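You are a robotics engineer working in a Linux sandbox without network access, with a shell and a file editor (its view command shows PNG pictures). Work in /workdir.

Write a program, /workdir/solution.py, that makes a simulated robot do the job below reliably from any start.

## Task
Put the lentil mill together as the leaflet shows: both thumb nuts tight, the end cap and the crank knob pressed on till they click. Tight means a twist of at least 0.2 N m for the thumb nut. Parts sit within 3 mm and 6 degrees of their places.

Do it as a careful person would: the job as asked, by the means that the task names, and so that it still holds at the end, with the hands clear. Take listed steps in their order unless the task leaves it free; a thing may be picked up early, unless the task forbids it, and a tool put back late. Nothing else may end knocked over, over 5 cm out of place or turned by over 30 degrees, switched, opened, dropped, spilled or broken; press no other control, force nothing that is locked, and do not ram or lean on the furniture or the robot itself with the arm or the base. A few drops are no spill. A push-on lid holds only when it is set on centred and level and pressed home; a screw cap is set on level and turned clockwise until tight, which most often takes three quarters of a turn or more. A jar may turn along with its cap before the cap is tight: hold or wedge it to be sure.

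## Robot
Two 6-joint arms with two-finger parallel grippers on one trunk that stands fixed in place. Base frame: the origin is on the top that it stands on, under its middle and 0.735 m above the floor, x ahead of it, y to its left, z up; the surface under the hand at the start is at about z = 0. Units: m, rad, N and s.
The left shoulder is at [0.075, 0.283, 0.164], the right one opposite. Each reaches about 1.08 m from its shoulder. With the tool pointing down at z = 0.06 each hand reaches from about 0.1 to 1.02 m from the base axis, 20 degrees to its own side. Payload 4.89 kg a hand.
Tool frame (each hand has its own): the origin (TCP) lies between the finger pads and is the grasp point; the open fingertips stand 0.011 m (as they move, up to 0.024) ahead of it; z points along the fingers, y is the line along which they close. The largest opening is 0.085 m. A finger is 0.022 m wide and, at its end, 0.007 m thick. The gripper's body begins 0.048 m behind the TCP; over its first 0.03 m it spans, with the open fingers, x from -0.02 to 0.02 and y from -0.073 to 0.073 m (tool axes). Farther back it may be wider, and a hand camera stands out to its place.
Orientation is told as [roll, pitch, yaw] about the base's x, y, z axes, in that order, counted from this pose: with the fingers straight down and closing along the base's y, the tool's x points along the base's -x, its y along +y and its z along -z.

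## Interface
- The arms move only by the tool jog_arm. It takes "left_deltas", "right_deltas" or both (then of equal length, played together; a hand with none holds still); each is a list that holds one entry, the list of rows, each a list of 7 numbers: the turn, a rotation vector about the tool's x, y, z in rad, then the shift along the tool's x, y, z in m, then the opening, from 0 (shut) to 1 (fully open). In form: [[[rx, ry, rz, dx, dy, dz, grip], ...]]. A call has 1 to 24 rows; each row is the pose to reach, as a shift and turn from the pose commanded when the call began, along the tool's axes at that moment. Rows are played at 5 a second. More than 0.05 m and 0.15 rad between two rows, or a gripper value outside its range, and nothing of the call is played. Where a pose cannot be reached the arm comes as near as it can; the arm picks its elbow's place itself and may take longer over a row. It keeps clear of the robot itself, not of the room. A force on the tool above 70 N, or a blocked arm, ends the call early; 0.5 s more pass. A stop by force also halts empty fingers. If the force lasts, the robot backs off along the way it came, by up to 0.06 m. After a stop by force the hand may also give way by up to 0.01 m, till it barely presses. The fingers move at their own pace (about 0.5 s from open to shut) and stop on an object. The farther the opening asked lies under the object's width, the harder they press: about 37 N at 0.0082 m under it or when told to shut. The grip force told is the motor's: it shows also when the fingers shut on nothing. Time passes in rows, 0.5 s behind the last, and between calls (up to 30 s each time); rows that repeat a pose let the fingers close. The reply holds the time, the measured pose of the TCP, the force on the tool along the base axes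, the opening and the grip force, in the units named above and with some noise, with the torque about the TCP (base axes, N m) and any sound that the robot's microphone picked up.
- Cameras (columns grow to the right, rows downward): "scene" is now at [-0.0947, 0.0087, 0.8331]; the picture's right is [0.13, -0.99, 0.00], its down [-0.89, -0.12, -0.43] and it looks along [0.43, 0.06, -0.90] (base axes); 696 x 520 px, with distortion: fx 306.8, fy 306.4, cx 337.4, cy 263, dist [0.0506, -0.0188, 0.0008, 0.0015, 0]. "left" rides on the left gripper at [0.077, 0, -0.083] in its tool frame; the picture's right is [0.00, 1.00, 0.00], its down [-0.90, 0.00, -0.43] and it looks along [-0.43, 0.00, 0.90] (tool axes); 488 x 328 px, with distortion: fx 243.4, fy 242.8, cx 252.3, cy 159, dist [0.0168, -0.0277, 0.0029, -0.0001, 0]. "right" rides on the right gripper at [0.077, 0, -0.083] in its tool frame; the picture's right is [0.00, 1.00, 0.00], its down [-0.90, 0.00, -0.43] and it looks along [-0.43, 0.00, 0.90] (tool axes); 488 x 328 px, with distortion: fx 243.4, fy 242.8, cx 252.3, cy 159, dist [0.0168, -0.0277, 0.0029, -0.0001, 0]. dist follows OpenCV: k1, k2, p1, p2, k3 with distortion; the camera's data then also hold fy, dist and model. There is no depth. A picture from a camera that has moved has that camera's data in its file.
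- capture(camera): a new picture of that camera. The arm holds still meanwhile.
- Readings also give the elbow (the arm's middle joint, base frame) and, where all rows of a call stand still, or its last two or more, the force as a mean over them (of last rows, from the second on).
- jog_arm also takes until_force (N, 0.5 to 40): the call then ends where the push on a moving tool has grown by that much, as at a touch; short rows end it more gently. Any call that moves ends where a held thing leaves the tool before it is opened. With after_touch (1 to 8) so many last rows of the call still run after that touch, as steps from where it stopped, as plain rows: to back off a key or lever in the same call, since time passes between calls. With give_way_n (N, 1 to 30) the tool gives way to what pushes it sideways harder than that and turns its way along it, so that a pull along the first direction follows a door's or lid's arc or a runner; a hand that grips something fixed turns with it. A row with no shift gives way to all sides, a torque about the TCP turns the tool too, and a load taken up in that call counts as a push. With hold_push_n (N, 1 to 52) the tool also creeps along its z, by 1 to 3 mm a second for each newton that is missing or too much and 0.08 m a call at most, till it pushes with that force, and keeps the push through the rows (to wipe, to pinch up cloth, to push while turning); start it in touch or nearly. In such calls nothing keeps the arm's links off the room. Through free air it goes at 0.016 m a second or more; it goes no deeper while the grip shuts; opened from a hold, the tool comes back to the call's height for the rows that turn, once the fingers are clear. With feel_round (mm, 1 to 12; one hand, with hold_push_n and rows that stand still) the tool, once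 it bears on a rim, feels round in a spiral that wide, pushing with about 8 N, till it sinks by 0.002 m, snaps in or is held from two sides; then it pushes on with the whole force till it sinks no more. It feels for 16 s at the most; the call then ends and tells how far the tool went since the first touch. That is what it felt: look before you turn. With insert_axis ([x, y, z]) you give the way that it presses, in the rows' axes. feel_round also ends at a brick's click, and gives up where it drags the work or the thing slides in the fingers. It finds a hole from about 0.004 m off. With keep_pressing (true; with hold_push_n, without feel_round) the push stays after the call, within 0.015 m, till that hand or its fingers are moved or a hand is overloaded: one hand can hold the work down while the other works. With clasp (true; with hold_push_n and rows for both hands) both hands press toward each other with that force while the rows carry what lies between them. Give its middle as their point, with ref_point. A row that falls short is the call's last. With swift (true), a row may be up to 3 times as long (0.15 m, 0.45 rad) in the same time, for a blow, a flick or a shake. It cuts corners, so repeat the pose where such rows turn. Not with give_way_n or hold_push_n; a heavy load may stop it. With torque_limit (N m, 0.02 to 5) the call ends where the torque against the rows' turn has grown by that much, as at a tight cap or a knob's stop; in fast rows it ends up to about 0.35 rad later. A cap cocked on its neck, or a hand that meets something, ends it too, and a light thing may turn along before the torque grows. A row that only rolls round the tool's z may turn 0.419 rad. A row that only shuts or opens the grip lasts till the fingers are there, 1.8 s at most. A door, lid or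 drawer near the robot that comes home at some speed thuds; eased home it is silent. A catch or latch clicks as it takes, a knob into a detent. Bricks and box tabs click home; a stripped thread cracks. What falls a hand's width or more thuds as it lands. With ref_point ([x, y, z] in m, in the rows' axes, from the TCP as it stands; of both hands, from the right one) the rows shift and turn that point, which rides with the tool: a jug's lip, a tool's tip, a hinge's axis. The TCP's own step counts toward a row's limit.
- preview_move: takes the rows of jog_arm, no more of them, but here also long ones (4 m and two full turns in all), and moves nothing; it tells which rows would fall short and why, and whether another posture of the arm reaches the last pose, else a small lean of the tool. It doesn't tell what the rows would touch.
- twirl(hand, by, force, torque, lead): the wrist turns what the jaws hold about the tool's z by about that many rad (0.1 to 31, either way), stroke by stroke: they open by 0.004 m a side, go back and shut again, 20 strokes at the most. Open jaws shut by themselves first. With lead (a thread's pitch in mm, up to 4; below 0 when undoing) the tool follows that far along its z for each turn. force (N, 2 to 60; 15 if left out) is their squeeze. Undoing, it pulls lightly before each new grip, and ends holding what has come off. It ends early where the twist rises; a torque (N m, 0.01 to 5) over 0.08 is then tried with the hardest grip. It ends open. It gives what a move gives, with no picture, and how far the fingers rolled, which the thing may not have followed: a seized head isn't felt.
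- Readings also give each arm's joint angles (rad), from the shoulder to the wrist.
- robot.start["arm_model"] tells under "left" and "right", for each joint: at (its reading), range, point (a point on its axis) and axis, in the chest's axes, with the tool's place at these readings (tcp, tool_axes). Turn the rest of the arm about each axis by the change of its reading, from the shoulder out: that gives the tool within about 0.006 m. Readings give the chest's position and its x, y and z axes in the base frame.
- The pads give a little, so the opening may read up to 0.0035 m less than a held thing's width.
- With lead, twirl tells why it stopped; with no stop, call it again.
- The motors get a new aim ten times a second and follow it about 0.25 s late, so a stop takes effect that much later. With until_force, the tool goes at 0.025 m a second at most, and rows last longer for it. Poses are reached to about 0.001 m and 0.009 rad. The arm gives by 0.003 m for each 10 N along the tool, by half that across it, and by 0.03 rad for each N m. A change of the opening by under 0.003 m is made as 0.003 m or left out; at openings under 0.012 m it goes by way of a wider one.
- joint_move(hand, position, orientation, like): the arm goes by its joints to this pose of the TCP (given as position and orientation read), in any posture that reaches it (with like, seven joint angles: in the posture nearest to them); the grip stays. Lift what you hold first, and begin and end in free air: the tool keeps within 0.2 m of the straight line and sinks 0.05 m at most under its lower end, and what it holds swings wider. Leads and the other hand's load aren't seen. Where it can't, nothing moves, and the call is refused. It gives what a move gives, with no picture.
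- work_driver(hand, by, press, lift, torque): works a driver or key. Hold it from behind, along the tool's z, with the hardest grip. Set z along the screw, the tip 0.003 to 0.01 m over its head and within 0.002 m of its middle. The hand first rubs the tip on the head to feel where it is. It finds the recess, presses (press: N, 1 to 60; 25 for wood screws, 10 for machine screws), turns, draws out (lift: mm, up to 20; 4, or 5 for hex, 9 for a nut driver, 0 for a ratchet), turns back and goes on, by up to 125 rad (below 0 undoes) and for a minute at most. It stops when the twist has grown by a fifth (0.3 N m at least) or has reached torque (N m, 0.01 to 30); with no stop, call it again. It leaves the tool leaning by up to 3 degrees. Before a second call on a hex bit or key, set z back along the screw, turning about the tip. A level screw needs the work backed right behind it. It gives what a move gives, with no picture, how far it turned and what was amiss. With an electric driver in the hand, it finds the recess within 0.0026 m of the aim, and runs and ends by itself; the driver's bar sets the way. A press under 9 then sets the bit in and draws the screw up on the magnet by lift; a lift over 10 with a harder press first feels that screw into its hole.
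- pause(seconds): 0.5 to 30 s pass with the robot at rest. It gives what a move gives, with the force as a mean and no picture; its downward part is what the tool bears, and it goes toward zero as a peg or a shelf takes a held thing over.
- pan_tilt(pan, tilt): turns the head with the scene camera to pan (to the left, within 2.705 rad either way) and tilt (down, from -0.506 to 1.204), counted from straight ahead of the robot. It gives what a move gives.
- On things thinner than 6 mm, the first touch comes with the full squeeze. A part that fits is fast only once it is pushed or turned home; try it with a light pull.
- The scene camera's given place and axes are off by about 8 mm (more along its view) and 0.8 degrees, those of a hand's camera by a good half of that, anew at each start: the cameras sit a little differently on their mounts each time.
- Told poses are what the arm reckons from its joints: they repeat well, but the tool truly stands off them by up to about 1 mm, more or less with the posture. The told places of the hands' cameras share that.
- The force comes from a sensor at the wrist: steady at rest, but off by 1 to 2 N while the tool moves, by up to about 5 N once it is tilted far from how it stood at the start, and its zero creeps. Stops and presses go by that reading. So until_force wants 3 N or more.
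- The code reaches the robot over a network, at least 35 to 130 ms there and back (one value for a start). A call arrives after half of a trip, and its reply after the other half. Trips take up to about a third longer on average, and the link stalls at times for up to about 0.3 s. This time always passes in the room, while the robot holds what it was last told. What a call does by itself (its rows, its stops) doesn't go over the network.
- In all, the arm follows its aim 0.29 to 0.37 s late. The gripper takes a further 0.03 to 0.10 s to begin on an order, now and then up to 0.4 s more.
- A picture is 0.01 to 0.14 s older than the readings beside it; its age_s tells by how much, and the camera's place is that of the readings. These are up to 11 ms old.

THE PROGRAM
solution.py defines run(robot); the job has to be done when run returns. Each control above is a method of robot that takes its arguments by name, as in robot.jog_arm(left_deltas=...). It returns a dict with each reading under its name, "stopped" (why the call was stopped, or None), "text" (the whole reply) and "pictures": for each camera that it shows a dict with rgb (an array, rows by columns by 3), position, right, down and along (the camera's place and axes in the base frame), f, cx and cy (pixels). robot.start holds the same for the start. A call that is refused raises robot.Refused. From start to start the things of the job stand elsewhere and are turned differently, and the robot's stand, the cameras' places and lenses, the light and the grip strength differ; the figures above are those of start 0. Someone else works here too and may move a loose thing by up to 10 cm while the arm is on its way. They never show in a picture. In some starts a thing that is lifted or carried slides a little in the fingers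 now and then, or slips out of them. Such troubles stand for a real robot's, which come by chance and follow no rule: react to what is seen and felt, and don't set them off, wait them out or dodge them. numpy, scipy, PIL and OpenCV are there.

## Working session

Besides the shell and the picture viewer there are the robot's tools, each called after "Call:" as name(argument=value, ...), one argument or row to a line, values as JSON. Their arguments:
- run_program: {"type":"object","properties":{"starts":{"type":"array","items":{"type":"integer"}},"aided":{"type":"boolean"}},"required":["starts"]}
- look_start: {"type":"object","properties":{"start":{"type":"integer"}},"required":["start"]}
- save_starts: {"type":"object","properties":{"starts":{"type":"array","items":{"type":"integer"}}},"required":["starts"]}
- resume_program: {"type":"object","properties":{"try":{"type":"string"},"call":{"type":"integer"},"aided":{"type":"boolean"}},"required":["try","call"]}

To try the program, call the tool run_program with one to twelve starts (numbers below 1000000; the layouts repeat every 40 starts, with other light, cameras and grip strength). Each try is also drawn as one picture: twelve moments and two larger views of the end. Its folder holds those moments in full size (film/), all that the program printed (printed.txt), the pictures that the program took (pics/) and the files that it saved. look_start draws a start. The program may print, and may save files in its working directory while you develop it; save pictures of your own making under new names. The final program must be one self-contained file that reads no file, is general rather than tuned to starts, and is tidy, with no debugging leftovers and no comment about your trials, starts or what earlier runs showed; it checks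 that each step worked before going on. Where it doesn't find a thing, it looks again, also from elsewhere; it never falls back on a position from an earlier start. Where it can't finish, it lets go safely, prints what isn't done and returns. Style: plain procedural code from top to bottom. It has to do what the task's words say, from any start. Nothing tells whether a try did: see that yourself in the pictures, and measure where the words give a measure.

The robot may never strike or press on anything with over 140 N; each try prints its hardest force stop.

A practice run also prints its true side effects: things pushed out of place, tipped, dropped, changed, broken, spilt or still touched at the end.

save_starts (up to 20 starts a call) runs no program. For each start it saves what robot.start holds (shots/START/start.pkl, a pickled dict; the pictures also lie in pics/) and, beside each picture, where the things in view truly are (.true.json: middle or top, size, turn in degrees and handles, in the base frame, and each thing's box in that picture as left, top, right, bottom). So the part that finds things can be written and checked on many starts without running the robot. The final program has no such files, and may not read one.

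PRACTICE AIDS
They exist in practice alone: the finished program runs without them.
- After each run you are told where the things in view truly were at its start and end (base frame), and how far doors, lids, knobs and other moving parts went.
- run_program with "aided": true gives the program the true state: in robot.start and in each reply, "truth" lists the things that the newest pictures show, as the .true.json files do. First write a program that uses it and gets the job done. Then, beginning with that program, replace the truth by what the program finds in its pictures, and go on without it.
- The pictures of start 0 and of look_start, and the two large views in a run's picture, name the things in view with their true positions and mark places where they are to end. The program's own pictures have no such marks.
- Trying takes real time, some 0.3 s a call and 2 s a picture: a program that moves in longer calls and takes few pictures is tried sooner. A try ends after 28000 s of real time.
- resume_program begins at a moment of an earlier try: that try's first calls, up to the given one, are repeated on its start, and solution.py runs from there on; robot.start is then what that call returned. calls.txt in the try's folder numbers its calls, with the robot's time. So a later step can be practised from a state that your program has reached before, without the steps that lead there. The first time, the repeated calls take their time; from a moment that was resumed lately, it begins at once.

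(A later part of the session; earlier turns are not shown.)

```bash
cd /workdir && cat dev/60_handle.py dev/46_find.py
```

```text
# ---------------------------------------------------------------------------------------------
# Picking up, setting aside and fetching
# ---------------------------------------------------------------------------------------------

def has_hold(hand, width):
    return abs(now.reading[hand + "_gripper_width"] + 0.0012 - width) < 0.0035


def back_off(hand, width):
    """Opens the fingers from a thing of this width and draws them back."""
    now.load[hand] = None
    set_grip(hand, jaw_opening(width))
    go_straight(hand, tool_pose(hand) @ shift(z=-APPROACH), 0.5)


def close_in(hand, goal, width):
    """Moves the open fingers round a thing of this width and shuts them on it."""
    go_straight(hand, goal @ shift(z=-0.03))
    if not feel_to(hand, goal, 6, 0.004):
        set_grip(hand, 0.0)
        log("grip", now.reading[hand + "_gripper_width"], now.reading[hand + "_gripper_force"])
        if has_hold(hand, width):
            return
    back_off(hand, width)
    raise Failed("the fingers did not get their hold")


def pick(name, grasp, views):
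    """Takes a part up, after a last look at it from just above."""
    hand = grasp.hand
    travel(hand, now.things[name] @ grasp.tool @ shift(z=-APPROACH))
    set_grip(hand, jaw_opening(grasp.width))
    view = take_view(hand)
    pose, _ = settled(name, now.things[name], [*views, view])
    share = refine(name, pose, [view], [0.02, 0.02, 0.02, 0.0005, 0.0005, 0.0005], (2, 1.5))[1]
    log("pregrasp", name, hand, share, step_between(now.things[name], pose) * 1000, "tool", (pose @ grasp.tool)[:3, 2], grasp.width, grasp.cost)
    if share < 0.2 and shows(view, apply(pose, model_of(name).inside)).mean() > 0.6:
        raise Failed(f"the {name} is no longer where it was")
    if lean(pose) > 1:
        pose = pose @ turn("z", -step_between(now.things[name], pose)[2])
    now.things[name] = pose
    now.missed.append((name, pose))
    close_in(hand, pose @ grasp.tool, grasp.width)
    now.missed.pop()
    now.load[hand] = SimpleNamespace(name=name, in_hand=inverse(grasp.tool), width=grasp.width, way_out=None)
    go_straight(hand, LIFTS[-1] @ tool_pose(hand), 0.4)


def carrying(hand, pose):
    """The pose of the tool at which the part in it has this one."""
    return pose @ inverse(now.load[hand].in_hand)


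def in_front_of_slot(points, margin):
    x, y, _ = apply(inverse(now.things["body"]), points).T
    return (np.abs(x) < 0.05 + margin) & (-0.19 - margin < y) & (y < 0)


def free_spots(name):
    """A few level places with much room round them, well apart, as poses."""
    reach = model_of(name).radius + 0.015
    points = floor_grid(np.arange(0.2, 0.47, 0.02), now.table_middle + np.arange(-0.42, 0.43, 0.02))
    cost = np.where(in_front_of_slot(points, reach), np.inf, np.linalg.norm(points - middle_of(name), axis=1))
    spheres = np.c_[points + [0, 0, 0.03], np.full(len(points), 0.08)][:, None]
    room = np.full(len(points), 0.13)
    for other, pose in now.things.items():
        if other in boards():
            outside = off_edge(other, points)
            points[outside < 0, 2] = BOARD_TOP
            cost[np.abs(outside) < reach] = np.inf
        elif other != name:
            room = np.minimum(room, thing_gap(spheres, other, pose) + 0.08)
    cost += np.where(room > reach, 12 * (0.13 - room), np.inf) + np.abs(points[:, 0] - 0.34) + whim(len(points))
    spots = []
    while len(spots) < 6 and np.isfinite(cost.min()):
        spots.append(shift(*points[cost.argmin()]))
        cost[np.linalg.norm(points - spots[-1][:3, 3], axis=1) < 0.1] = np.inf
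    return spots


def places_for(name):
    """Gives sets of poses in which a part can be left for later, those nearest to upright first."""
    shape, spots = model_of(name), free_spots(name)
    rests = sorted(shape.rests, key=lean)
    if name == "spindle":
        rests = rests[1:]
        if "holder" in now.things:
            yield now.things["holder"] @ turn("z", np.radians(np.arange(0, 360, 15)))
    for rest, spot in itertools.product(rests, spots):
        variants = alike(name, rest)[::1 if lean(rest) > 0.1 else shape.symmetry]
        yield np.concatenate([spot @ turn("z", angle) @ variants for angle in np.radians(np.arange(0, 360, 30))])


def set_down(hand, pose):
    """Brings the part in a hand to a pose on the table and lets go of it."""
    tool = carrying(hand, pose)
    travel(hand, LIFTS[-1] @ tool)
    if not feel_to(hand, shift(z=0.008) @ tool, 3.5, 0.003):
        feel_to(hand, shift(z=-0.004) @ tool, 3, 0.0012)
    jog(hand, [shift(z=0.0006) @ now.aim[hand]])
    back_off(hand, now.load[hand].width)


def set_aside(name, views, is_handy=lambda pose: True):
    """Moves a part to a free place where it lies handy, as nearly upright as can be; tells whether it could."""
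    for hand in hands_for(middle_of(name)):
        holds = holds_on(hand, name, now.things[name])
        for goals in places_for(name):
            while grasp := choose_grasp(hand, name, holds, goals, LIFTS):
                if is_handy(grasp.goal):
                    log("aside", name, hand, grasp.goal[:3, 3], lean(now.things[name]), lean(grasp.goal))
                    pick(name, grasp, views)
                    set_down(hand, grasp.goal)
                    return True
                goals = goals[goals[:, :3, 2] @ grasp.goal[:3, 2] < 0.6]
    return False


def put_back(hand):
    """Gets rid of the part in a hand: on a free place if it can, else straight below."""
    load = now.load[hand]
    if load.way_out is not None:
        feel_to(hand, load.way_out, 20, 0.004)
        load.way_out = None
    hold = inverse(load.in_hand)[None], np.array([load.width]), np.zeros(1)
    for goals in places_for(load.name):
        grasp = choose_grasp(hand, load.name, hold, goals, LIFTS)
        if grasp and way_to(hand, LIFTS[-1] @ carrying(hand, grasp.goal)) is not None:
            return set_down(hand, grasp.goal)
    feel_to(hand, shift(z=-middle_of(load.name)[2]) @ now.aim[hand], 4, 0.003)
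    back_off(hand, load.width)


def loose_parts():
    return [name for name in SEATS if name in now.things and name not in now.seated]


def fetch(name, seat, moves):
    """Picks a part up in such a way that it can go to a seat, moving it or its neighbours first if need be.

    Seat and moves are told in the body's frame. Gives the hand, and the seat as the part will lie in it.
    """
    def grasp_from(pose, hand):
        body = now.things["body"]
        return choose_grasp(hand, name, holds_on(hand, name, pose), alike(name, body @ seat), body @ moves @ inverse(body))

    def is_handy(pose):
        return any(grasp_from(pose, hand) for hand in HANDS)

    def turns_over(pose):
        return abs(lean(pose) - lean(now.things[name])) > 0.5

    for _ in range(5):
        views = inspect(name)
        for hand in hands_for(middle_of(name)):
            if grasp := grasp_from(now.things[name], hand):
                pick(name, grasp, views)
                return hand, inverse(now.things["body"]) @ grasp.goal
        clear_hands()
        gaps = {other: np.linalg.norm(middle_of(other) - middle_of(name)) - model_of(other).radius
                for other in loose_parts() if other != name}
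        neighbours = [other for other in sorted(gaps, key=gaps.get) if gaps[other] < 0.07]
        if not (set_aside(name, views, is_handy) or set_aside(name, views, turns_over)
                or any(set_aside(other, inspect(other)) for other in neighbours)):
            break
    raise Failed(f"there is no way to take hold of the {name}")


# ---------------------------------------------------------------------------------------------
# Finding loose parts
# ---------------------------------------------------------------------------------------------

# How readily a part lies other than upright, where that is more than for the rest.
TOPPLES = {"knob": 1.0, "spindle": 1.0, "sleeve": 0.9, "nut": 0.9, "cap": 0.9}


def likeness(name, pose, views):
    """How well a part at this pose agrees with the views in outline and in colour, from 0 to 1."""
    shape = model_of(name)
    share = refine(name, pose, views, [1e-4] * 6, (1.5,))[1]
    points, colours, shown = apply(pose, shape.inside), [], 0.0
    standing = name == "spindle" and abs(pose[2, 2]) > 0.4
    for view in views:
        camera = camera_pose(view)
        seen = points[shows(view, points) & ~behind_things(points, camera[:3, 3], [name])]
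        column, row = to_pixels(view, apply(inverse(camera), seen)).round().astype(int).T
        colours += list(colour_map(view, "ring" if standing else kind_of(name))[row, column])
        local = inverse(camera) @ pose
        part, whole = (drawn(view, shape, local, numbers)[2].sum()
                       for numbers in (outline(view, name, local), facing(shape, inverse(local)[:3, 3])))
        shown += part / (whole + 1e-9)
    likely = math.exp(-(max(0, abs(hovering(name, pose)) - 0.002) / 0.008) ** 2) * min(1, shown / 0.7) ** 2
    if set(things_at(points, 0.003)) - {name, "holder", *boards()}:
        likely *= 0.4
    if alike(name, pose)[:, 2, 2].max() < 0.7:
        likely *= TOPPLES.get(kind_of(name), 0.7)
    if standing and "holder" in now.things:
        likely *= 1 if lean(pose) < 0.2 and np.linalg.norm((pose - now.things["holder"])[:2, 3]) < 0.01 else 0.5
    if any(is_same(kind_of(name), pose, other, 0.01) for missed, other in now.missed if missed == name):
        likely *= 0.6
    return merit(share, np.mean(colours)) * likely if colours else 0.0


def fit_from(name, pose, views, reaches=(6, 4, 3, 2, 2, 1.5)):
    """Refines a guess at the pose of a loose part and gives it with its likeness."""
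    views = [view for view in views if shows(view, apply(pose, model_of(name).inside)).any()]
    pose, _ = refine(name, pose, views, [0.15, 0.15, 0.15, 0.005, 0.005, 0.003], reaches)
    return pose, likeness(name, pose, views)


def polished(name, pose, score, views):
    """Tries whether a part suits the views better when it is tilted, turned, raised or upended."""
    shape = model_of(name)
    for _ in range(3):
        trials = [moved(shape, pose, [0.25 * math.cos(way), 0.25 * math.sin(way), 0, 0, 0, 0]) for way in range(6)]
        trials += [pose @ shift(z=2 * shape.middle[2]) @ turn("x", math.pi)] * (not shape.reversible)
        trials += list(pose @ turn("z", np.radians([15, 30, 45]))) * (shape.symmetry == 6)
        trials += [moved(shape, pose, [0, 0, math.pi, 0, 0, 0])] * (shape.symmetry == 1)
        if name == "spindle" and lean(pose) > 0.5:
            trials += [pose @ shift(z=along) for along in (-0.014, -0.007, 0.007, 0.014)]
            trials += [shift(*np.cross(pose[:3, 2], [0, 0, aside])) @ pose for aside in (-0.006, 0.006)]
        eye = camera_pose(views[-1])[:3, 3] - apply(pose, shape.middle)
        trials += [shift(*eye * (floor - apply(pose, shape.corners)[:, 2].min()) / eye[2]) @ pose for floor in (0, BOARD_TOP)]
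        better = max((fit_from(name, trial, views, (4, 3, 2, 1.5)) for trial in trials), key=lambda fit: fit[1])
        gain = better[1] - score
        if gain > 0:
            pose, score = better
        if gain < 0.02:
            break
    return pose, score


def best_fit(name, views, wanted, tipped=False, guesses=()):
    """The pose at which a part suits the views best, and its likeness there."""
    kind = kind_of(name)
    others = [other for other in now.things if other != name and kind_of(other) not in ("board", "holder")]
    others += ["holder"] * ("holder" in now.things and name != "spindle")
    found = [search(kind, view, covered(view, others), wanted, tipped) for view in views]
    guesses = [*guesses, *[now.things["holder"]] * (name == "spindle")] if "holder" in now.things else list(guesses)
    for group in zip(*found):
        entries = sorted(itertools.chain(*group), key=lambda entry: -entry[0])
        guesses += [pose for k, (_, pose) in enumerate(entries)
                    if not any(is_same(kind, pose, other, 0.004, 0.3) for _, other in entries[:k])][:10]
    fits = [fit_from(name, pose, views) for pose in guesses]
    return polished(name, *max(fits, key=lambda fit: fit[1]), views) if fits else (None, 0.0)


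def middle_of(name):
    return apply(now.things[name], model_of(name).middle)


def on_table(point):
    return 0.0 < point[0] < BACK_WALL and abs(point[1] - now.table_middle) < TABLE_WIDTH / 2


def close_up(name, earlier=()):
    """A picture of a part from near by, and from another side than the earlier ones."""
    point, distances = middle_of(name), model_of(name).radius + np.array([0.14, 0.17, 0.21, 0.26])
    cost_of = apart_from(earlier, point)
    return look(point, distances, [0.3, 0.55, 0.8], lambda ways, joints: cost_of(ways, joints) + abs(ways[:, 2] - 0.8),
                skip=[name])


def whereabouts(name):
    """Gives the poses where a part may be: its last one, then what pictures of the table show."""
    places = [(x, now.table_middle + y, 0) for x in (0.14, 0.31, 0.48) for y in np.arange(-0.5, 0.51, 0.2)]
    last = middle_of(name) if name in now.things else middle_of("body")
    if name in now.things and last[2] < model_of(name).radius + 0.02:
        yield now.things[name]
    for place in [(*last[:2], 0), *sorted(places, key=lambda place: np.linalg.norm(place - last))]:
        now.things.pop(name, None)
        try:
            view = look(place, [0.3, 0.35, 0.42], [0, 0.3, 0.6], lambda ways, _: -3 * ways[:, 2],
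                        skip=list(now.things), opening=0.0)
        except Failed:
            continue
        pose, score = best_fit(name, [view], on_table, tipped=True)
        log("seek", name, score)
        if score > 0.3:
            yield pose


def inspect(name):
    """Finds a loose part afresh in two close pictures, and gives them."""
    for guess in whereabouts(name):
        now.things[name], views = guess, []
        for _ in range(4):
            point = middle_of(name)
            views = [*views[-1:], close_up(name, views[-1:])]
            pose, score = best_fit(name, views, lambda spot: np.linalg.norm(spot - point) < 0.05, True, [now.things[name]])
            scores = [likeness(name, pose, [view]) for view in views]
            log("inspect", name, score, *scores, step_between(now.things[name], pose) * 1000)
            if score < 0.25:
                break
            now.things[name] = pose
            if len(views) == 2 and score > 0.35 and min(scores) > 0.25:
                now.things[name] = settled(name, pose, views)[0]
                return views
    raise Failed(f"the {name} is not to be found")


def move_mill(pose):
    """Notes a new pose of the body, and with it those of the parts on it."""
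    for name in now.seated:
        now.things[name] = pose @ inverse(now.things["body"]) @ now.things[name]
    now.things["body"] = pose
```

```bash
cd /workdir && cat dev/70_steps.py
```

```text
# ---------------------------------------------------------------------------------------------
# Fitting parts to the mill
# ---------------------------------------------------------------------------------------------

# How far above its seat a part is clear of the mill, and how far above it the fingers let go.
CLEAR = {"spindle": 0.05, "cone": 0.116, "ring": 0.124, "hopper": 0.098, "nut": 0.03, "sleeve": 0.055,
         "crank": 0.045, "knob": 0.035, "cap": 0.032}
LET_GO = {"cone": 0.005, "nut": 0.0065}
HUB = SEATS["crank"] @ shift(z=0.006)


def dipped(angle):
    """The move, in the body's frame, of the crank as its far end dips."""
    return HUB @ turn("y", angle) @ inverse(HUB)


def seat_of(name):
    """Where a part ends up in the body's frame; the crank hangs a little on the spindle."""
    return dipped(0.07) @ SEATS[name] if name in ("crank", "knob") else SEATS[name]


def mill_seen(view):
    """The pose of the mill in a view; as it was if too little shows. Notes when it is not there."""
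    body = now.things["body"]
    if len(outline(view, "body", inverse(camera_pose(view)) @ body)) < 50:
        return body
    fits = [refine("body", body, [view], [0.002, 0.002, 0.01, 0.003, 0.003, 0.001], reaches)
            for reaches in ((5, 3, 2, 1.5), (16, 6, 4, 3, 2, 1.5))]
    pose, share = fits[1] if fits[1][1] > fits[0][1] + 0.03 else fits[0]
    log("mill", share, step_between(body, pose) * 1000)
    if share < 0.25:
        now.mill_lost = True
        raise Failed("the mill is no longer where it was")
    return pose


def study_mill(view):
    move_mill(mill_seen(view))


def find_mill():
    clear_hands()
    spot_body()
    views = body_views(next(hands_for(middle_of("body"))))
    pose, share = refine("body", now.things["body"], views, [1e-4, 1e-4, 0.03, 0.01, 0.01, 0.002], (20, 10, 6, 4, 3, 2, 1.5))
    if share < 0.35:
        raise Failed("the mill is not to be found")
    move_mill(pose)
    now.mill_lost = False


def load_seen(hand, views, tilting):
    """The pose at which the part in a hand shows best, and its share there.

    It may have slid between the pads, most readily downward, and if tilting is set also turned.
    """
    load, tool = now.load[hand], tool_pose(hand)
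    pads = tool @ shift(z=fingertip(load.width) - 0.006) @ turn("y", math.atan2(-tool[2, 0], -tool[2, 2]))
    local = inverse(pads) @ now.things[load.name]
    spread = [0.01, 0.1, 0.02, 0.002, 0.001, 0.003] if tilting else [0.01, 0.01, 0.01, 0.0004, 0.001, 0.003]
    far = max(0.009, np.ptp(model_of(load.name).corners[:, 2]) / 5)
    fits = []
    for angle, drop in itertools.product((0, -0.12, 0.12, -0.3, 0.3) if tilting else [0], np.arange(0, far, 0.004)):
        pose, share = refine(load.name, pads @ nudge([0, angle, 0, 0, 0, drop]) @ local, views, spread,
                             (6, 4, 3, 2, 1.5), pads)
        slide = step_between(pads, pose @ inverse(local))
        fits.append((pose, share - 0.3 * abs(slide[1]) - 0.07 * np.linalg.norm(slide[3:]) / far))
    pose, share = max(fits, key=lambda fit: fit[1])
    log("load", load.name, len(views), tilting, share, step_between(pads, pose @ inverse(local)) * 1000)
    return pose, share


def note_hold(hand, pose):
    load = now.load[hand]
    load.in_hand, now.things[load.name] = inverse(tool_pose(hand)) @ pose, pose


def watch(hand):
    """Finds how the part lies in a hand with the help of the other hand's camera, and gives the views."""
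    load, other = now.load[hand], other_hand(hand)
    views, closing = [take_view(hand)], tool_pose(hand)[:3, 1]
    aside = 0.75 if model_of(load.name).radius > 0.03 else 0.3
    own = apart_from(views, middle_of(load.name))
    study_mill(views[0])
    if view := look_at(other, middle_of(load.name), [0.18, 0.22, 0.26, 0.3, 0.36], [0.9, 1.15, 1.4],
                       lambda ways, joints: 3 * np.abs(np.abs(ways @ closing) - aside) + own(ways, joints)):
        view.told = now.things["body"] @ inverse(mill_seen(view)) @ view.told
        views.append(view)
        park(other)
    level, tilted = (load_seen(hand, views, tilting) for tilting in (False, True))
    pose, share = tilted if tilted[1] > level[1] + 0.03 else level
    if share < 0.2:
        raise Failed(f"the {load.name} is not to be seen in the fingers")
    note_hold(hand, pose)
    return views


def hover(hand, pose):
    """Carries a part to a pose in the body's frame, and makes sure of the mill and of the hold there."""
    travel(hand, carrying(hand, now.things["body"] @ pose))
    view = take_view(hand)
    study_mill(view)
    level, tilted = (load_seen(hand, [view], tilting) for tilting in (False, True))
    if level[1] < 0.28 or tilted[1] > level[1] + 0.1:
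        return watch(hand)
    note_hold(hand, level[0])
    return [view]


def crank_seen(views):
    """The pose of the crank in the body's frame as the views show it, and its share there."""
    body = now.things["body"]
    fits = [refine("crank", body @ turn("z", angle) @ seat_of("crank"), views,
                   [0.015, 0.015, 0.1, 0.0007, 0.0007, 0.0007], pivot=body @ HUB) for angle in np.arange(-5, 6) * 0.11]
    pose, share = max(fits, key=lambda fit: fit[1])
    log("crank", share, step_between(body @ seat_of("crank"), pose) * 1000)
    return inverse(body) @ pose, share


def offset_for(name, views):
    """How far the place for the knob or the cap is off, in the body's frame, as the crank stands in the views."""
    if name in ("knob", "cap"):
        crank, share = crank_seen(views)
        if share > 0.25:
            note_seated("crank", crank)
        crank = inverse(now.things["body"]) @ now.things["crank"]
        if name == "knob":
            return crank @ inverse(seat_of("crank"))
        return shift(*apply(crank, [0, 0, 0.006])[:2])
    return np.eye(4)


def slide_in(hand, seat, way_out, views):
    """Moves a part to a seat from a shift away, both in the body's frame, and feels about where it sticks.

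    Gives the seat as it turned out to lie.
    """
    load, axis = now.load[hand], unit(way_out[:3, 3])
    slack = 0.003 if kind_of(load.name) == "nut" else 0.004
    sides = np.linalg.svd(axis[None])[2][1:]
    feints = [shift(*radius * np.array([math.cos(way), math.sin(way)]) @ sides)
              for radius, phase in ((0.0009, 0), (0.0018, 30), (0.0028, 0))
              for way in np.radians([0, 180, 60, 240, 120, 300]) + math.radians(phase)]
    if load.name in ("cone", "crank"):
        twists = turn("z", np.radians([8, -8, 16, -16, 25, -25, 4, -4, 30]))
        feints = [*twists[:2], *feints[:6], *twists[2:], *feints[6:12]]

    def tool_at(feint, height):
        return carrying(hand, now.things["body"] @ shift(*axis * height) @ feint @ goal)

    def short_by():
        return (inverse(now.things["body"]) @ now.things[load.name] - goal)[:3, 3] @ axis

    def push(feint, height):
        log("off", step_between(now.aim[hand], tool_pose(hand)) * 1000)
        feel_to(hand, tool_at(feint, height), 5, 0.002)
        log("push", load.name, short_by() * 1000, force_on(hand))
        return short_by() < max(slack, height + 0.005)

    goal = offset_for(load.name, views) @ seat
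    if hand_gap(tool_at(np.eye(4), 0)[None], load.width, [load.name])[0] < -0.002:
        raise Failed(f"the {load.name} has slid too far in the fingers")
    go_straight(hand, tool_at(np.eye(4), way_out[:3, 3] @ axis), 0.5)
    load.way_out = now.aim[hand]
    if push(np.eye(4), -0.004):
        return goal
    jog(hand, [tool_at(np.eye(4), short_by() + 0.003)])
    goal = offset_for(load.name, watch(hand)) @ seat
    stuck = max(0.0, short_by() - 0.003)
    for feint in [np.eye(4), *feints]:
        go_straight(hand, tool_at(feint, stuck + 0.003), 0.5)
        if push(feint, max(-0.004, stuck - 0.009)) and (stuck < 0.005 or push(shift(*feint[:3, 3]), -0.004)):
            return shift(*feint[:3, 3]) @ goal
        if short_by() < stuck - 0.004:
            stuck = short_by()
        jog(hand, [tool_at(feint, stuck + 0.003)])
    raise Failed(f"the {load.name} does not go in")


def note_seated(name, seat):
    now.things[name] = now.things["body"] @ seat
    if name not in now.seated:
        now.seated.append(name)


def is_at(name, seat, hand=None):
    """Whether pictures show a part at a seat, which is then noted: first that of the hand as it stands, then more."""
    known, views = now.things.get(name), []
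    now.things[name] = now.things["body"] @ seat
    try:
        for number in range(3):
            views.append(take_view(hand) if hand and not number else close_up(name, views))
            study_mill(views[-1])
            swing = turn("z", heading(crank_seen(views[-1:])[0])) if name == "crank" else offset_for(name, views[-1:])
            place = now.things["body"] @ swing @ seat
            pose, share = refine(name, place, views[-1:], [0.02, 0.02, 0.04, 0.001, 0.001, 0.002])
            miss = step_between(place, pose)
            log("at", name, share, miss * 1000)
            if share > 0.33 and np.linalg.norm(miss[3:]) < 0.003 and np.linalg.norm(miss[:2]) < 0.1:
                note_seated(name, swing @ seat)
                known = now.things[name]
                return True
            if share < 0.15 and not hand:
                break
        if name in now.seated:
            now.seated.remove(name)
        return False
    finally:
        now.things.pop(name)
        if known is not None:
            now.things[name] = known


def leave_on(hand, seat):
    """Lets go of a part on the mill and checks that it sits there."""
    name = now.load[hand].name
    back_off(hand, now.load[hand].width)
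    if not is_at(name, seat, hand):
        raise Failed(f"the {name} does not sit in its place")


def start_drawer():
    """Sets the drawer half way into its slot."""
    half_in = shift(y=-0.045) @ SEATS["drawer"]
    if now.attempt and is_at("drawer", shift(y=0.003) @ half_in):
        return
    for name in loose_parts():
        if name != "drawer" and in_front_of_slot(middle_of(name)[None], model_of(name).radius)[0]:
            set_aside(name, inspect(name))
    moves = np.array([shift(y=-0.016), shift(y=-0.052), shift(0, -0.06, 0.02)])
    hand, goal = fetch("drawer", shift(z=0.002) @ half_in, moves)
    views = hover(hand, moves[-1] @ goal)
    go_straight(hand, carrying(hand, now.things["body"] @ shift(z=0.002) @ moves[1] @ goal), 0.5)
    feel_to(hand, shift(z=-0.008) @ now.aim[hand], 3, 0.0008)
    goal[2, 3] = (inverse(now.things["body"]) @ now.things["drawer"])[2, 3] + 0.0008
    log("plate", goal[2, 3] * 1000, force_on(hand))
    slide_in(hand, goal, moves[1], views)
    leave_on(hand, shift(y=0.003) @ half_in)


def push_drawer():
    """Pushes the drawer home by its knob with the side of the shut fingers."""
    body = now.things["body"]
    knob = inverse(body) @ now.things["drawer"] @ shift(0, -0.0256, 0.024)
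    home = -0.05 - 0.0256 - 0.011
    pushers = [shift(0, 0, knob[2, 3]) @ turn("y", slant) @ turn("z", way) @ DOWN @ shift(z=0.009 - fingertip(0))
               for slant in np.radians([0, 20, -20, 40, -40]) for way in (math.pi / 2, -math.pi / 2)]
    for hand in hands_for(middle_of("drawer")):
        for pusher in pushers:
            start, end = body @ shift(y=knob[1, 3] - 0.019) @ pusher, body @ shift(y=home + 0.004) @ pusher
            poses = np.array([start @ shift(z=-APPROACH), start, end, end @ shift(z=-APPROACH)])
            if hand_gap(poses, 0.0, ["drawer"]).min() > 0.002 and arm_gap(hand, poses).min() > 0.003:
                set_grip(hand, 0.0)
                travel(hand, poses[0])
                feel_to(hand, start, 6, 0.004)
                feel_to(hand, end, 8, 0.003)
                left_out = home - (inverse(body) @ tool_pose(hand))[1, 3]
                log("drawer left out", left_out * 1000)
                note_seated("drawer", shift(y=-left_out * (left_out > 0.0045)) @ SEATS["drawer"])
                go_straight(hand, body @ shift(0, -0.004, 0) @ inverse(body) @ tool_pose(hand))
                go_straight(hand, now.aim[hand] @ shift(z=-APPROACH))
                if left_out > 0.0045:
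                    raise Failed("the drawer is not shut")
                return
    raise Failed("neither hand can get at the drawer")


def put_on(name):
    """Sets a part on the mill from above."""
    kind = kind_of(name)
    seat = shift(z=LET_GO["nut"]) @ seat_of(name) if kind == "nut" else seat_of(name)
    if now.attempt and is_at(name, seat):
        return
    above = LET_GO.get(kind, 0.0)
    moves = np.array([shift(z=share * (CLEAR[kind] - above)) for share in (0.3, 1)])
    hand, goal = fetch(name, shift(z=above) @ SEATS[name], moves)
    views = hover(hand, moves[-1] @ goal)
    slide_in(hand, shift(z=0.003 * (name == "cone")) @ goal, moves[-1], views)
    jog(hand, [shift(z=0.0005) @ now.aim[hand]])
    leave_on(hand, seat)


def roll(hand, angle, sink=0.0, **options):
    """Turns the tool about its own axis while it sinks; tells whether a limit ended that."""
    count = math.ceil(abs(angle) / 0.4)
    return play(hand, np.arange(1, count + 1)[:, None] / count * [0, 0, angle, 0, 0, sink], **options)


def spin_of(hand):
    """How far the wrist is rolled about the tool's axis."""
    return joint_angles(hand)[5] * (1 if hand == "right" else -1)


def tighten(name):
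    """Runs a nut down its stud with long strokes of the wrist, then twists it tight."""
    width, turns = MODELS["nut"].grips[0].width, turn("z", np.radians(np.arange(0, 360, 10)))
    grip_pose = SEATS[name] @ shift(z=0.0175 + fingertip(width)) @ DOWN
    for hand in hands_for(middle_of(name)):
        poses = now.things["body"] @ grip_pose @ turns
        spins = joints_for(hand, poses)[0][:, 5]
        if arm_gap(hand, poses[np.abs(spins) < 2.8]).min() > 0:
            break
    else:
        raise Failed(f"neither hand can turn the {name}")
    grip_pose = grip_pose @ turns[np.abs(spins - np.clip(joint_angles(hand)[5], -2.0, 2.0)).argmin()]
    travel(hand, now.things["body"] @ grip_pose @ shift(z=-APPROACH))
    set_grip(hand, jaw_opening(width))
    study_mill(take_view(hand))
    close_in(hand, now.things["body"] @ grip_pose, width)
    try:
        turned, feed = 0.0, 0.001
        while turned < 32 and not now.attempt:
            angle = min(33 - turned, 2.7 - spin_of(hand))
            turned += angle
            stiff = roll(hand, angle, feed + angle / (2 * math.pi) * MM, torque_limit=0.15)
            set_grip(hand, width + 0.009)
            roll(hand, (-2.7 if turned < 32 and not stiff else 0.0) - spin_of(hand), -feed)
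            set_grip(hand, width - 0.007)
            feed = 0.0
            if stiff:
                break
        log("turned", turned)
        tight = any("torque" in (record(now.robot.twirl(hand=hand, by=20, force=15, torque=0.3, lead=1.0))["stopped"] or "")
                    for _ in range(3))
    finally:
        now.aim[hand] = tool_pose(hand)
        back_off(hand, width)
    if not tight or not is_at(name, SEATS[name], hand):
        raise Failed(f"the {name} is not tight")


def press_on(name):
    """Presses the knob or the cap on till it clicks. Under the knob the crank dips, and the hand goes along."""
    if now.attempt and "snap" in now.heard and is_at(name, seat_of(name)):
        return
    moves = np.array([shift(z=0.3 * CLEAR[name]), *[dipped(0.27)] * (name == "knob"), shift(z=CLEAR[name])])
    hand, goal = fetch(name, seat_of(name), moves)
    views = hover(hand, moves[-1] @ goal)
    now.heard = ""
    goal = slide_in(hand, goal @ shift(z=0.002), shift(*goal[:3, 2] * (CLEAR[name] - 0.002)), views)
    body, rest = now.things["body"], now.aim[hand]
    pose, path, unloaded = inverse(body) @ now.things[name], [rest], force_on(hand)
    while "snap" not in now.heard and len(path) < 26 and (force_on(hand) - unloaded)[2] < 30:
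        dips = name == "knob" and len(path) < 14
        pose = dipped(0.02) @ pose @ shift(z=-0.0005) if dips else pose @ shift(z=-0.0012)
        path.append(carrying(hand, body @ pose))
        jog(hand, straight(path[-2], path[-1], 0.001)[1:])
        log("press", name, force_on(hand) - unloaded, step_between(body @ goal, now.things[name]) * 1000, now.heard)
    jog(hand, [*path[::-2], rest])
    if "snap" not in now.heard or "pop" in now.heard:
        raise Failed(f"the {name} did not click")
    leave_on(hand, seat_of(name))


def point_crank():
    """Turns the crank by its knob till it points along the body, as on the leaflet."""
    for _ in range(3):
        views = [close_up("crank")]
        views.append(close_up("crank", views))
        study_mill(views[-1])
        crank, share = crank_seen(views)
        if share < 0.25:
            raise Failed("the crank is not to be seen")
        note_seated("crank", crank)
        note_seated("knob", crank @ inverse(SEATS["crank"]) @ SEATS["knob"])
        if abs(heading(crank)) < 0.025:
            return
        body = now.things["body"]
        swing = body @ turn("z", -heading(crank)) @ inverse(body)
        for hand in hands_for(middle_of("knob")):
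            holds = holds_on(hand, "knob", now.things["knob"])
            if grasp := choose_grasp(hand, "knob", holds, (swing @ now.things["knob"])[None], []):
                travel(hand, now.things["knob"] @ grasp.tool @ shift(z=-APPROACH))
                set_grip(hand, jaw_opening(grasp.width))
                close_in(hand, now.things["knob"] @ grasp.tool, grasp.width)
                feel_to(hand, swing @ now.aim[hand], 10)
                back_off(hand, grasp.width)
                now.things["crank"] = swing @ now.things["crank"]
                break
    raise Failed("the crank does not stay along the body")


# ---------------------------------------------------------------------------------------------
# The job
# ---------------------------------------------------------------------------------------------

def empty_hands():
    for hand in HANDS:
        now.aim[hand] = tool_pose(hand)
        if load := now.load[hand]:
            set_grip(hand, 0.0)
            if now.reading[hand + "_gripper_width"] > 0.003:
                put_back(hand)
            else:
                back_off(hand, load.width)


def persist(step, *arguments):
    """Tries a step till it works, a few times at most; tells whether it did."""
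    for now.attempt in range(6):
        try:
            empty_hands()
            if now.mill_lost:
                find_mill()
            step(*arguments)
            return True
        except (Failed, now.robot.Refused) as trouble:
            print(f"{step.__name__} {' '.join(arguments)}: {trouble}")
    return False


STEPS = [(survey,), (start_drawer,), (push_drawer,), (put_on, "spindle"), (put_on, "cone"), (put_on, "ring"),
         (put_on, "hopper"), (put_on, "nut 1"), (tighten, "nut 1"), (put_on, "nut 2"), (tighten, "nut 2"),
         (put_on, "sleeve"), (put_on, "crank"), (press_on, "knob"), (press_on, "cap"), (point_crank,)]


def begin(robot):
    vars(now).update(
        robot=robot, reading=dict(robot.start), heard="", chance=np.random.default_rng(0), attempt=0,
        opening=dict.fromkeys(HANDS, FULL_OPENING), load=dict.fromkeys(HANDS), parked=set(), things={}, seated=[],
        missed=[], tint={"scene": np.zeros(2)}, table_middle=0.0, surveyed=False, mill_lost=False)
    now.aim = {hand: tool_pose(hand) for hand in HANDS}


def run(robot):
    begin(robot)
    for number, step in enumerate(STEPS):
        if not persist(*step):
            print("Not done:", ", ".join(" ".join([left.__name__, *names]) for left, *names in STEPS[number:]))
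            break
    now.mill_lost = False
    persist(clear_hands)
```

```bash
cd /workdir && cat dev/45_look.py dev/47_survey.py dev/x_lib.py dev/x_run.py dev/x_res.py
```

```text
# ---------------------------------------------------------------------------------------------
# Looking with the hand cameras
# ---------------------------------------------------------------------------------------------

def view_poses(point, azimuths, tilt, distance):
    """Tool poses whose camera looks at a point, leaning back from straight down by tilt."""
    return (shift(*point) @ turn("z", azimuths) @ turn("y", -tilt) @ DOWN @ shift(z=-distance)
            @ turn("z", math.pi / 2) @ inverse(CAMERA))


def look_at(hand, point, distances, tilts, cost_of=None, skip=(), opening=FULL_OPENING):
    """A picture of a point from a free place that is quick to get to and costs little, or None."""
    poses = np.concatenate([view_poses(point, np.radians(np.arange(0, 360, 15)), tilt, distance)
                            for distance in distances for tilt in tilts])
    eyes, skip = (poses @ CAMERA)[:, :3, 3], [*skip, *things_at([point], -0.002)]
    joints, fits = joints_for(hand, poses)
    cost = 0.3 * np.abs(joints - joint_angles(hand)).max(axis=1) + 3 * np.linalg.norm(eyes - point, axis=1)
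    cost += whim(len(cost)) + (cost_of(unit(eyes - point), joints) if cost_of else 0)
    usable = (pose for pose in poses[np.argsort(np.where(fits, cost, np.inf))[:fits.sum()]]
              if not behind_things(np.array([point]), (pose @ CAMERA)[:3, 3], skip)[0]
              and is_free(hand, pose) and hand_gap(pose[None], opening)[0] > 0.012)
    for pose in itertools.islice(usable, 5):
        if (path := way_to(hand, pose)) is not None:
            try:
                follow(hand, path)
            except Failed:
                continue
            if now.opening[hand] != opening:
                set_grip(hand, opening)
            return take_view(hand)
    return None


def look(point, *options, **named):
    """A picture of a point, taken by whichever hand can."""
    for hand in hands_for(point):
        if view := look_at(hand, point, *options, **named):
            return view
    raise Failed("neither camera can get a view")


def apart_from(views, point):
    """A cost for viewing directions that is high near those of the given views."""
    taken = [unit(view.told[:3, 3] - point) for view in views]
    return lambda directions, _: sum(8 * np.maximum(0, directions @ other - 0.8) for other in taken)


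def calibrate(views):
    """Finds how the cameras sit on their mounts, together with the pose of the body."""
    shape, pose, mounts = MODELS["body"], now.things["body"], dict(now.mount)

    def mounted(values):
        return {camera: mount @ nudge(values[6 * k + 6:]) for k, (camera, mount) in enumerate(mounts.items())}

    def sightings(values):
        body, mount = moved(shape, pose, values[:6]), mounted(values)
        return [(view, "body", inverse(view.told @ mount[view.camera]) @ body) for view in views]

    errors = {camera: np.array([0.008, 0.008, 0.008, 0.004, 0.004, 0.008]) * (1 if camera in HANDS else 1.6)
              for camera in mounts}
    spread = np.concatenate([[1e-4, 1e-4, 0.03, 0.02, 0.02, 3e-4], *errors.values()])
    values, share = fit_edges(sightings, spread, (40, 20, 10, 6, 4, 3, 2, 1.5))
    now.things["body"], now.mount = moved(shape, pose, values[:6]), mounted(values)
    return share


def body_views(hand):
    """Pictures of the body with the wrist turned well apart."""
    top = apply(now.things["body"], [0, 0, 0.06])
    views = [look_at(hand, top, [distance, distance + 0.025, distance + 0.05], [tilt - 0.15, tilt],
                     lambda _, joints: 2 * np.abs(joints[:, 5] - spin), skip=["body", *now.seated])
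             for spin, tilt, distance in ((-1.6, 0.3, 0.22), (0, 0.75, 0.25), (1.6, 0.3, 0.22))]
    return [view for view in views if view]


def settled(name, pose, views):
    """The pose of a loose part in the views, set down level if it rests on the table or a board."""
    pose, share = refine(name, pose, views, [0.1, 0.1, 0.1, 0.003, 0.003, 0.003])
    shape = model_of(name)
    rests = np.concatenate([alike(name, rest) for rest in shape.rests])
    rest = rests[(rests[:, 2, :3] @ pose[2, :3]).argmax()]
    fall = Rotation.align_vectors([[0, 0, 1]], [pose[:3, :3] @ rest[2, :3]])[0].as_rotvec()
    level = moved(shape, pose, [*fall, 0, 0, 0])
    if np.linalg.norm(fall) < 0.0035 / shape.radius:
        low = apply(level, shape.corners)[:, 2].min()
        floors = [shift(z=floor + 0.0003 - low) @ level for floor in sorted((0, BOARD_TOP), key=lambda z: abs(z - low))]
        level = min(floors, key=lambda trial: round(abs(hovering(name, trial)), 3))
        level, level_share = refine(name, level, views, [0.002, 0.002, 0.1, 0.002, 0.002, 0.0003], (4, 3, 2, 1.5))
        if level_share > share - (0.12 if abs(rest[2, 2]) > 0.999 else 0.04):
            return level, level_share
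    return pose, share


# ---------------------------------------------------------------------------------------------
# The first look round
# ---------------------------------------------------------------------------------------------

def floor_grid(xs, ys):
    return np.stack(np.meshgrid(xs, ys, [0.0]), axis=-1).reshape(-1, 3)


def table_middle(view, about):
    """How far to the left the table's middle lies: where most of what shows has the table's tint."""
    near = floor_grid(np.arange(-0.04, 0.15, 0.01), np.arange(-0.3, 0.3, 0.01))
    wood = np.median(tints(view, near[shows(view, near)]), axis=0)
    xs, ys = np.arange(-0.06, 0.74, 0.01), np.arange(-1.1, 1.1, 0.005)
    points = floor_grid(xs, ys)
    votes = np.where(np.abs(tints(view, points) - wood) @ [1, 1] < 0.17, 1, -0.3) * shows(view, points)
    fit = ndimage.uniform_filter1d(votes.reshape(len(ys), -1).mean(axis=1), round(TABLE_WIDTH / 0.005), mode="constant")
    return ys[np.where(np.abs(ys - about) < 0.12, fit, -1).argmax()]


def spot_body():
    """Finds the body roughly with the scene camera, and gives the picture that shows it."""
    for pan in (None, 0.0, 0.4, -0.4):
        if pan is not None:
            record(now.robot.pan_tilt(pan=pan, tilt=1.1))
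        scene, fits = take_view("scene"), [(None, 0.0)]
        for _, pose in search("body", scene, covered(scene, []), lambda point: 0.1 < point[0] < 0.55, count=10)[0]:
            pose = shift(z=-pose[2, 3]) @ pose
            fits.append(refine("body", pose, [scene], [1e-4, 1e-4, 0.1, 0.015, 0.015, 0.002], (8, 6, 4, 3, 2)))
        pose, share = max(fits, key=lambda fit: fit[1])
        log("body", share)
        if share > 0.35:
            move_mill(pose)
            return scene
    raise Failed("the body of the mill is not to be seen")


def table_tint(views):
    """The tint of the bare table in one camera's views: the commonest one among the warm ones."""
    points = floor_grid(np.arange(0, 0.72, 0.01), now.table_middle + np.arange(-0.66, 0.66, 0.01))
    found = np.vstack([tints(view, points[shows(view, points)]) for view in views])
    warmth = found @ [1, -1]
    return np.median(found[warmth > np.percentile(warmth, 55)], axis=0)


def find_footprints(views):
    """Finds the leaflet and the two boards: rectangles where the pictures do not show the bare table."""
    pitch = 0.004
    xs, ys = np.arange(0, 0.76, pitch), now.table_middle + np.arange(-0.68, 0.68, pitch)
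    points = floor_grid(xs, ys)
    strange = np.full((len(views), len(points)), np.inf)
    for row, view in zip(strange, views):
        seen = shows(view, points)
        row[seen] = np.abs(tints(view, points[seen]) - now.tint[view.camera]).sum(axis=1)
    strange = np.sort(strange, axis=0)[np.isfinite(strange).sum(axis=0) // 2 % len(views), np.arange(len(points))]
    strange = (np.minimum(strange / 0.25 - 1, 1) * np.isfinite(strange)).reshape(len(ys), -1)
    x, y, _ = (points - [0, now.table_middle, 0]).T.reshape(3, len(ys), -1)
    around = floor_grid(*[np.arange(-65, 66) * pitch] * 2)
    for name, place, turns in (("leaflet", (x > 0.55) & (np.abs(y) < 0.25), range(-110, -69, 2)),
                               ("board 1", y > 0.15, range(0, 180, 2)), ("board 2", y < -0.15, range(0, 180, 2))):
        shape, fits = model_of(name), []
        for angle in np.radians(turns):
            outside = (np.abs(apply(turn("z", -angle), around)) - shape.bounds[0][1])[:, :2].max(axis=1)
            kernel = np.where(outside < -0.016, 0.2, -np.sign(outside) * (outside < 0.016)).reshape(131, 131)
            scores = np.where(place, cv2.filter2D(strange, -1, kernel, borderType=cv2.BORDER_CONSTANT), -np.inf)
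            fits.append((scores.max(), shift(*points[scores.argmax()]) @ turn("z", angle) @ shift(*-shape.middle[:2])))
        pose = max(fits, key=lambda fit: fit[0])[1]
        fits = [refine(name, shift(y=y) @ pose, views, [1e-4, 1e-4, 0.05, 0.01, 0.01, 3e-4], (8, 6, 4, 3, 2))
                for y in (np.arange(-3, 4) * 0.012 if name == "leaflet" else [0])]
        now.things[name], share = max(fits, key=lambda fit: fit[1])
        log(name, share)


def find_parts(views):
    """Finds the parts in the views, the big ones first, so that they cannot be taken for small ones."""
    for name in ("hopper", "drawer", "crank", "spindle", "ring", "cone", "knob", "nut 1", "nut 2", "cap", "sleeve"):
        holders = [now.things["board 1"] @ shift(x, 0, BOARD_TOP) for x in (-0.08, 0.08)] * (name == "spindle")
        hand = "left" if name in ("drawer", "spindle", "cone", "ring") else "right"
        for seeing in ([view for view in views if view.camera == hand][:4], views):
            pose, score = best_fit(name, seeing, on_table, guesses=holders)
            if score > 0.35:
                now.things[name] = pose
                break
        log(name, score)
        if name == "spindle" and name in now.things:
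            now.things["holder"] = shift(*pose[:2, 3], BOARD_TOP)


def survey():
    """Finds the room, the body, how the cameras sit, and the parts."""
    now.things, now.mount = {}, {camera: np.eye(4) for camera in (*HANDS, "scene")}
    now.table_middle = table_middle(spot_body(), now.things["body"][1, 3])
    clear_hands()
    record(now.robot.pan_tilt(pan=math.atan2(now.table_middle, 0.5), tilt=1.1))
    views = [take_view("scene")]
    for hand, side in (("right", -1), ("left", 1)):
        now.tag = 'survey'  # DEV
        views += filter(None, [look_at(hand, (x, now.table_middle + side * y, 0), [0.32, 0.35], [0],
                                       lambda _, joints: abs(joints[:, 5]), skip=["body"], opening=0.0)
                               for x, y in ((0.44, 0.38), (0.25, 0.38), (0.25, 0.13), (0.44, 0.13))])
        now.tag = 'body'  # DEV
        views += body_views(hand)
        park(hand)
    if calibrate([view for view in views if shows(view, middle_of("body"))[0]]) < 0.45:
        raise Failed("the pictures of the body do not agree")
    now.table_middle = table_middle(views[0], now.things["body"][1, 3])
    now.tint = {camera: table_tint([view for view in views if view.camera == camera]) for camera in now.mount}
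    find_footprints(views)
    find_parts(views[1:])
    now.surveyed = True
    for name in SEATS:
        if name not in now.things:
            inspect(name)


import pickle,time,os
np.set_printoptions(precision=2,suppress=True,linewidth=200,legacy='1.25')
SH=[]; TR={}; CALLS=[0]
NAMES={'mill body':'body','flour drawer':'drawer','mill spindle':'spindle','grinding cone':'cone','grinding ring':'ring','mill hopper':'hopper','spacer sleeve':'sleeve','mill crank':'crank','thumb nut':'nut','spindle end cap':'cap','wooden crank knob':'knob','lentil mill leaflet':'leaflet','mill parts board':'board'}
def log(*a):
    with open('log.txt','a') as f: print('[%d %.0fs]'%(CALLS[0],now.reading['clock']),*[('%.4g'%x if isinstance(x,float) else x) for x in a],file=f)
def from_truth():
    now.things={}; cnt={}
    for i,t in enumerate(TR.values()):
        k=NAMES[t['name']]; cnt[k]=cnt.get(k,0)+1
        now.things[k+' %d'%cnt[k] if k in('nut','board') else k]=shift(*t['centre'])@turn('z',np.radians(t['yaw']))@turn('x',np.radians(t['tilt']) if t['tilt']>40 else 0)@shift(*-MODELS[k].middle)@shift(z=-0.0075 if t['size'][2]==0.025 else 0)
class Spy:
    """counts calls, keeps pictures and truth"""
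    def __init__(s,r): s.r=r; s.start=r.start; s.Refused=r.Refused
    def __getattr__(s,k):
        f=getattr(s.r,k)
        def g(**kw):
            CALLS[0]+=1; r=f(**kw)
            if k=='capture':
                cam=kw['camera']
                SH.append(dict(tag=getattr(now,'tag',''),call=CALLS[0],cam=cam,pic=r['pictures'][cam],truth=r.get('truth'),things=dict(now.things),mount=dict(now.mount),tint=dict(now.tint),middle=now.table_middle,seated=list(now.seated),load={h:l and dict(vars(l)) for h,l in now.load.items()},reading={k:v for k,v in now.reading.items() if k not in('pictures','truth','text','arm_model')}))
                pickle.dump(SH.pop(),open('shots.pks','ab'))
            elif 'short' in r.get('text','') or 'fell' in r.get('text',''): log('  <short>',k,[l[:300] for l in r['text'].split('\n') if 'short' in l or 'fell' in l])
            elif r.get('stopped') and 'as was asked;' not in r['stopped'] or r.get('heard') or k=='twirl': log('  <%s>'%k,r.get('stopped'),r.get('heard'),r.get('fingers rolled'))
            return r
        return g
def checkpoint(tag):
    pickle.dump((CALLS[0],{k:v for k,v in vars(now).items() if k not in('robot','reading')}),open(f'cp_{tag}.pkl','wb')); log('checkpoint',tag,'cpu %.0f'%time.process_time())
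def restore(robot,path):
    CALLS[0],d=pickle.load(open(path,'rb')); vars(now).update(d); now.robot=Spy(robot); now.reading=dict(robot.start); now.reading.update(robot.pause(seconds=0.5)); CALLS[0]+=1
def force(h): return np.array(now.reading[h+'_force'])
def rel(name): return step_between(now.things['body']@SEATS[name],now.things[name])*1000

def init(robot): begin(Spy(robot))
import builtins
def print(*a,**k):
    if 'file' in k: return builtins.print(*a,**k)
    log('!!',*a)
_run,_persist=run,persist
def persist(step,*a):
    now.tag=tag='_'.join([step.__name__,*a]).replace(' ','')
    def guarded(*a):
        try: return step(*a)
        except (Failed,now.robot.Refused): raise
        except Exception as e:
            import traceback; log('CRASH',traceback.format_exc()[-900:]); raise Failed('crash')
    guarded.__name__=step.__name__
    ok=_persist(guarded,*a)
    if ok: checkpoint(tag)
    else: builtins.print('FAILED',tag)
    return ok
def run(robot): _run(Spy(robot))
def run(robot):
    """continues from the checkpoint whose clock matches robot.start"""
    import glob
    best=None
    for line in open('/workdir/resume.txt').read().split():
        run_,tag=line.split(':')
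        clock=[float(l.split()[1][:-2]) for l in open(f'/workdir/runs/{run_}/log.txt') if 'checkpoint '+tag+' ' in l][0]
        if abs(clock-robot.start['clock'])<1.5: best=run_,tag
    restore(robot,'/workdir/runs/%s/cp_%s.pkl'%best)
    tags=['_'.join([s[0].__name__,*s[1:]]).replace(' ','') for s in STEPS]
    for step in STEPS[tags.index(best[1])+1:]:
        if not persist(*step): break
    persist(clear_hands)
```

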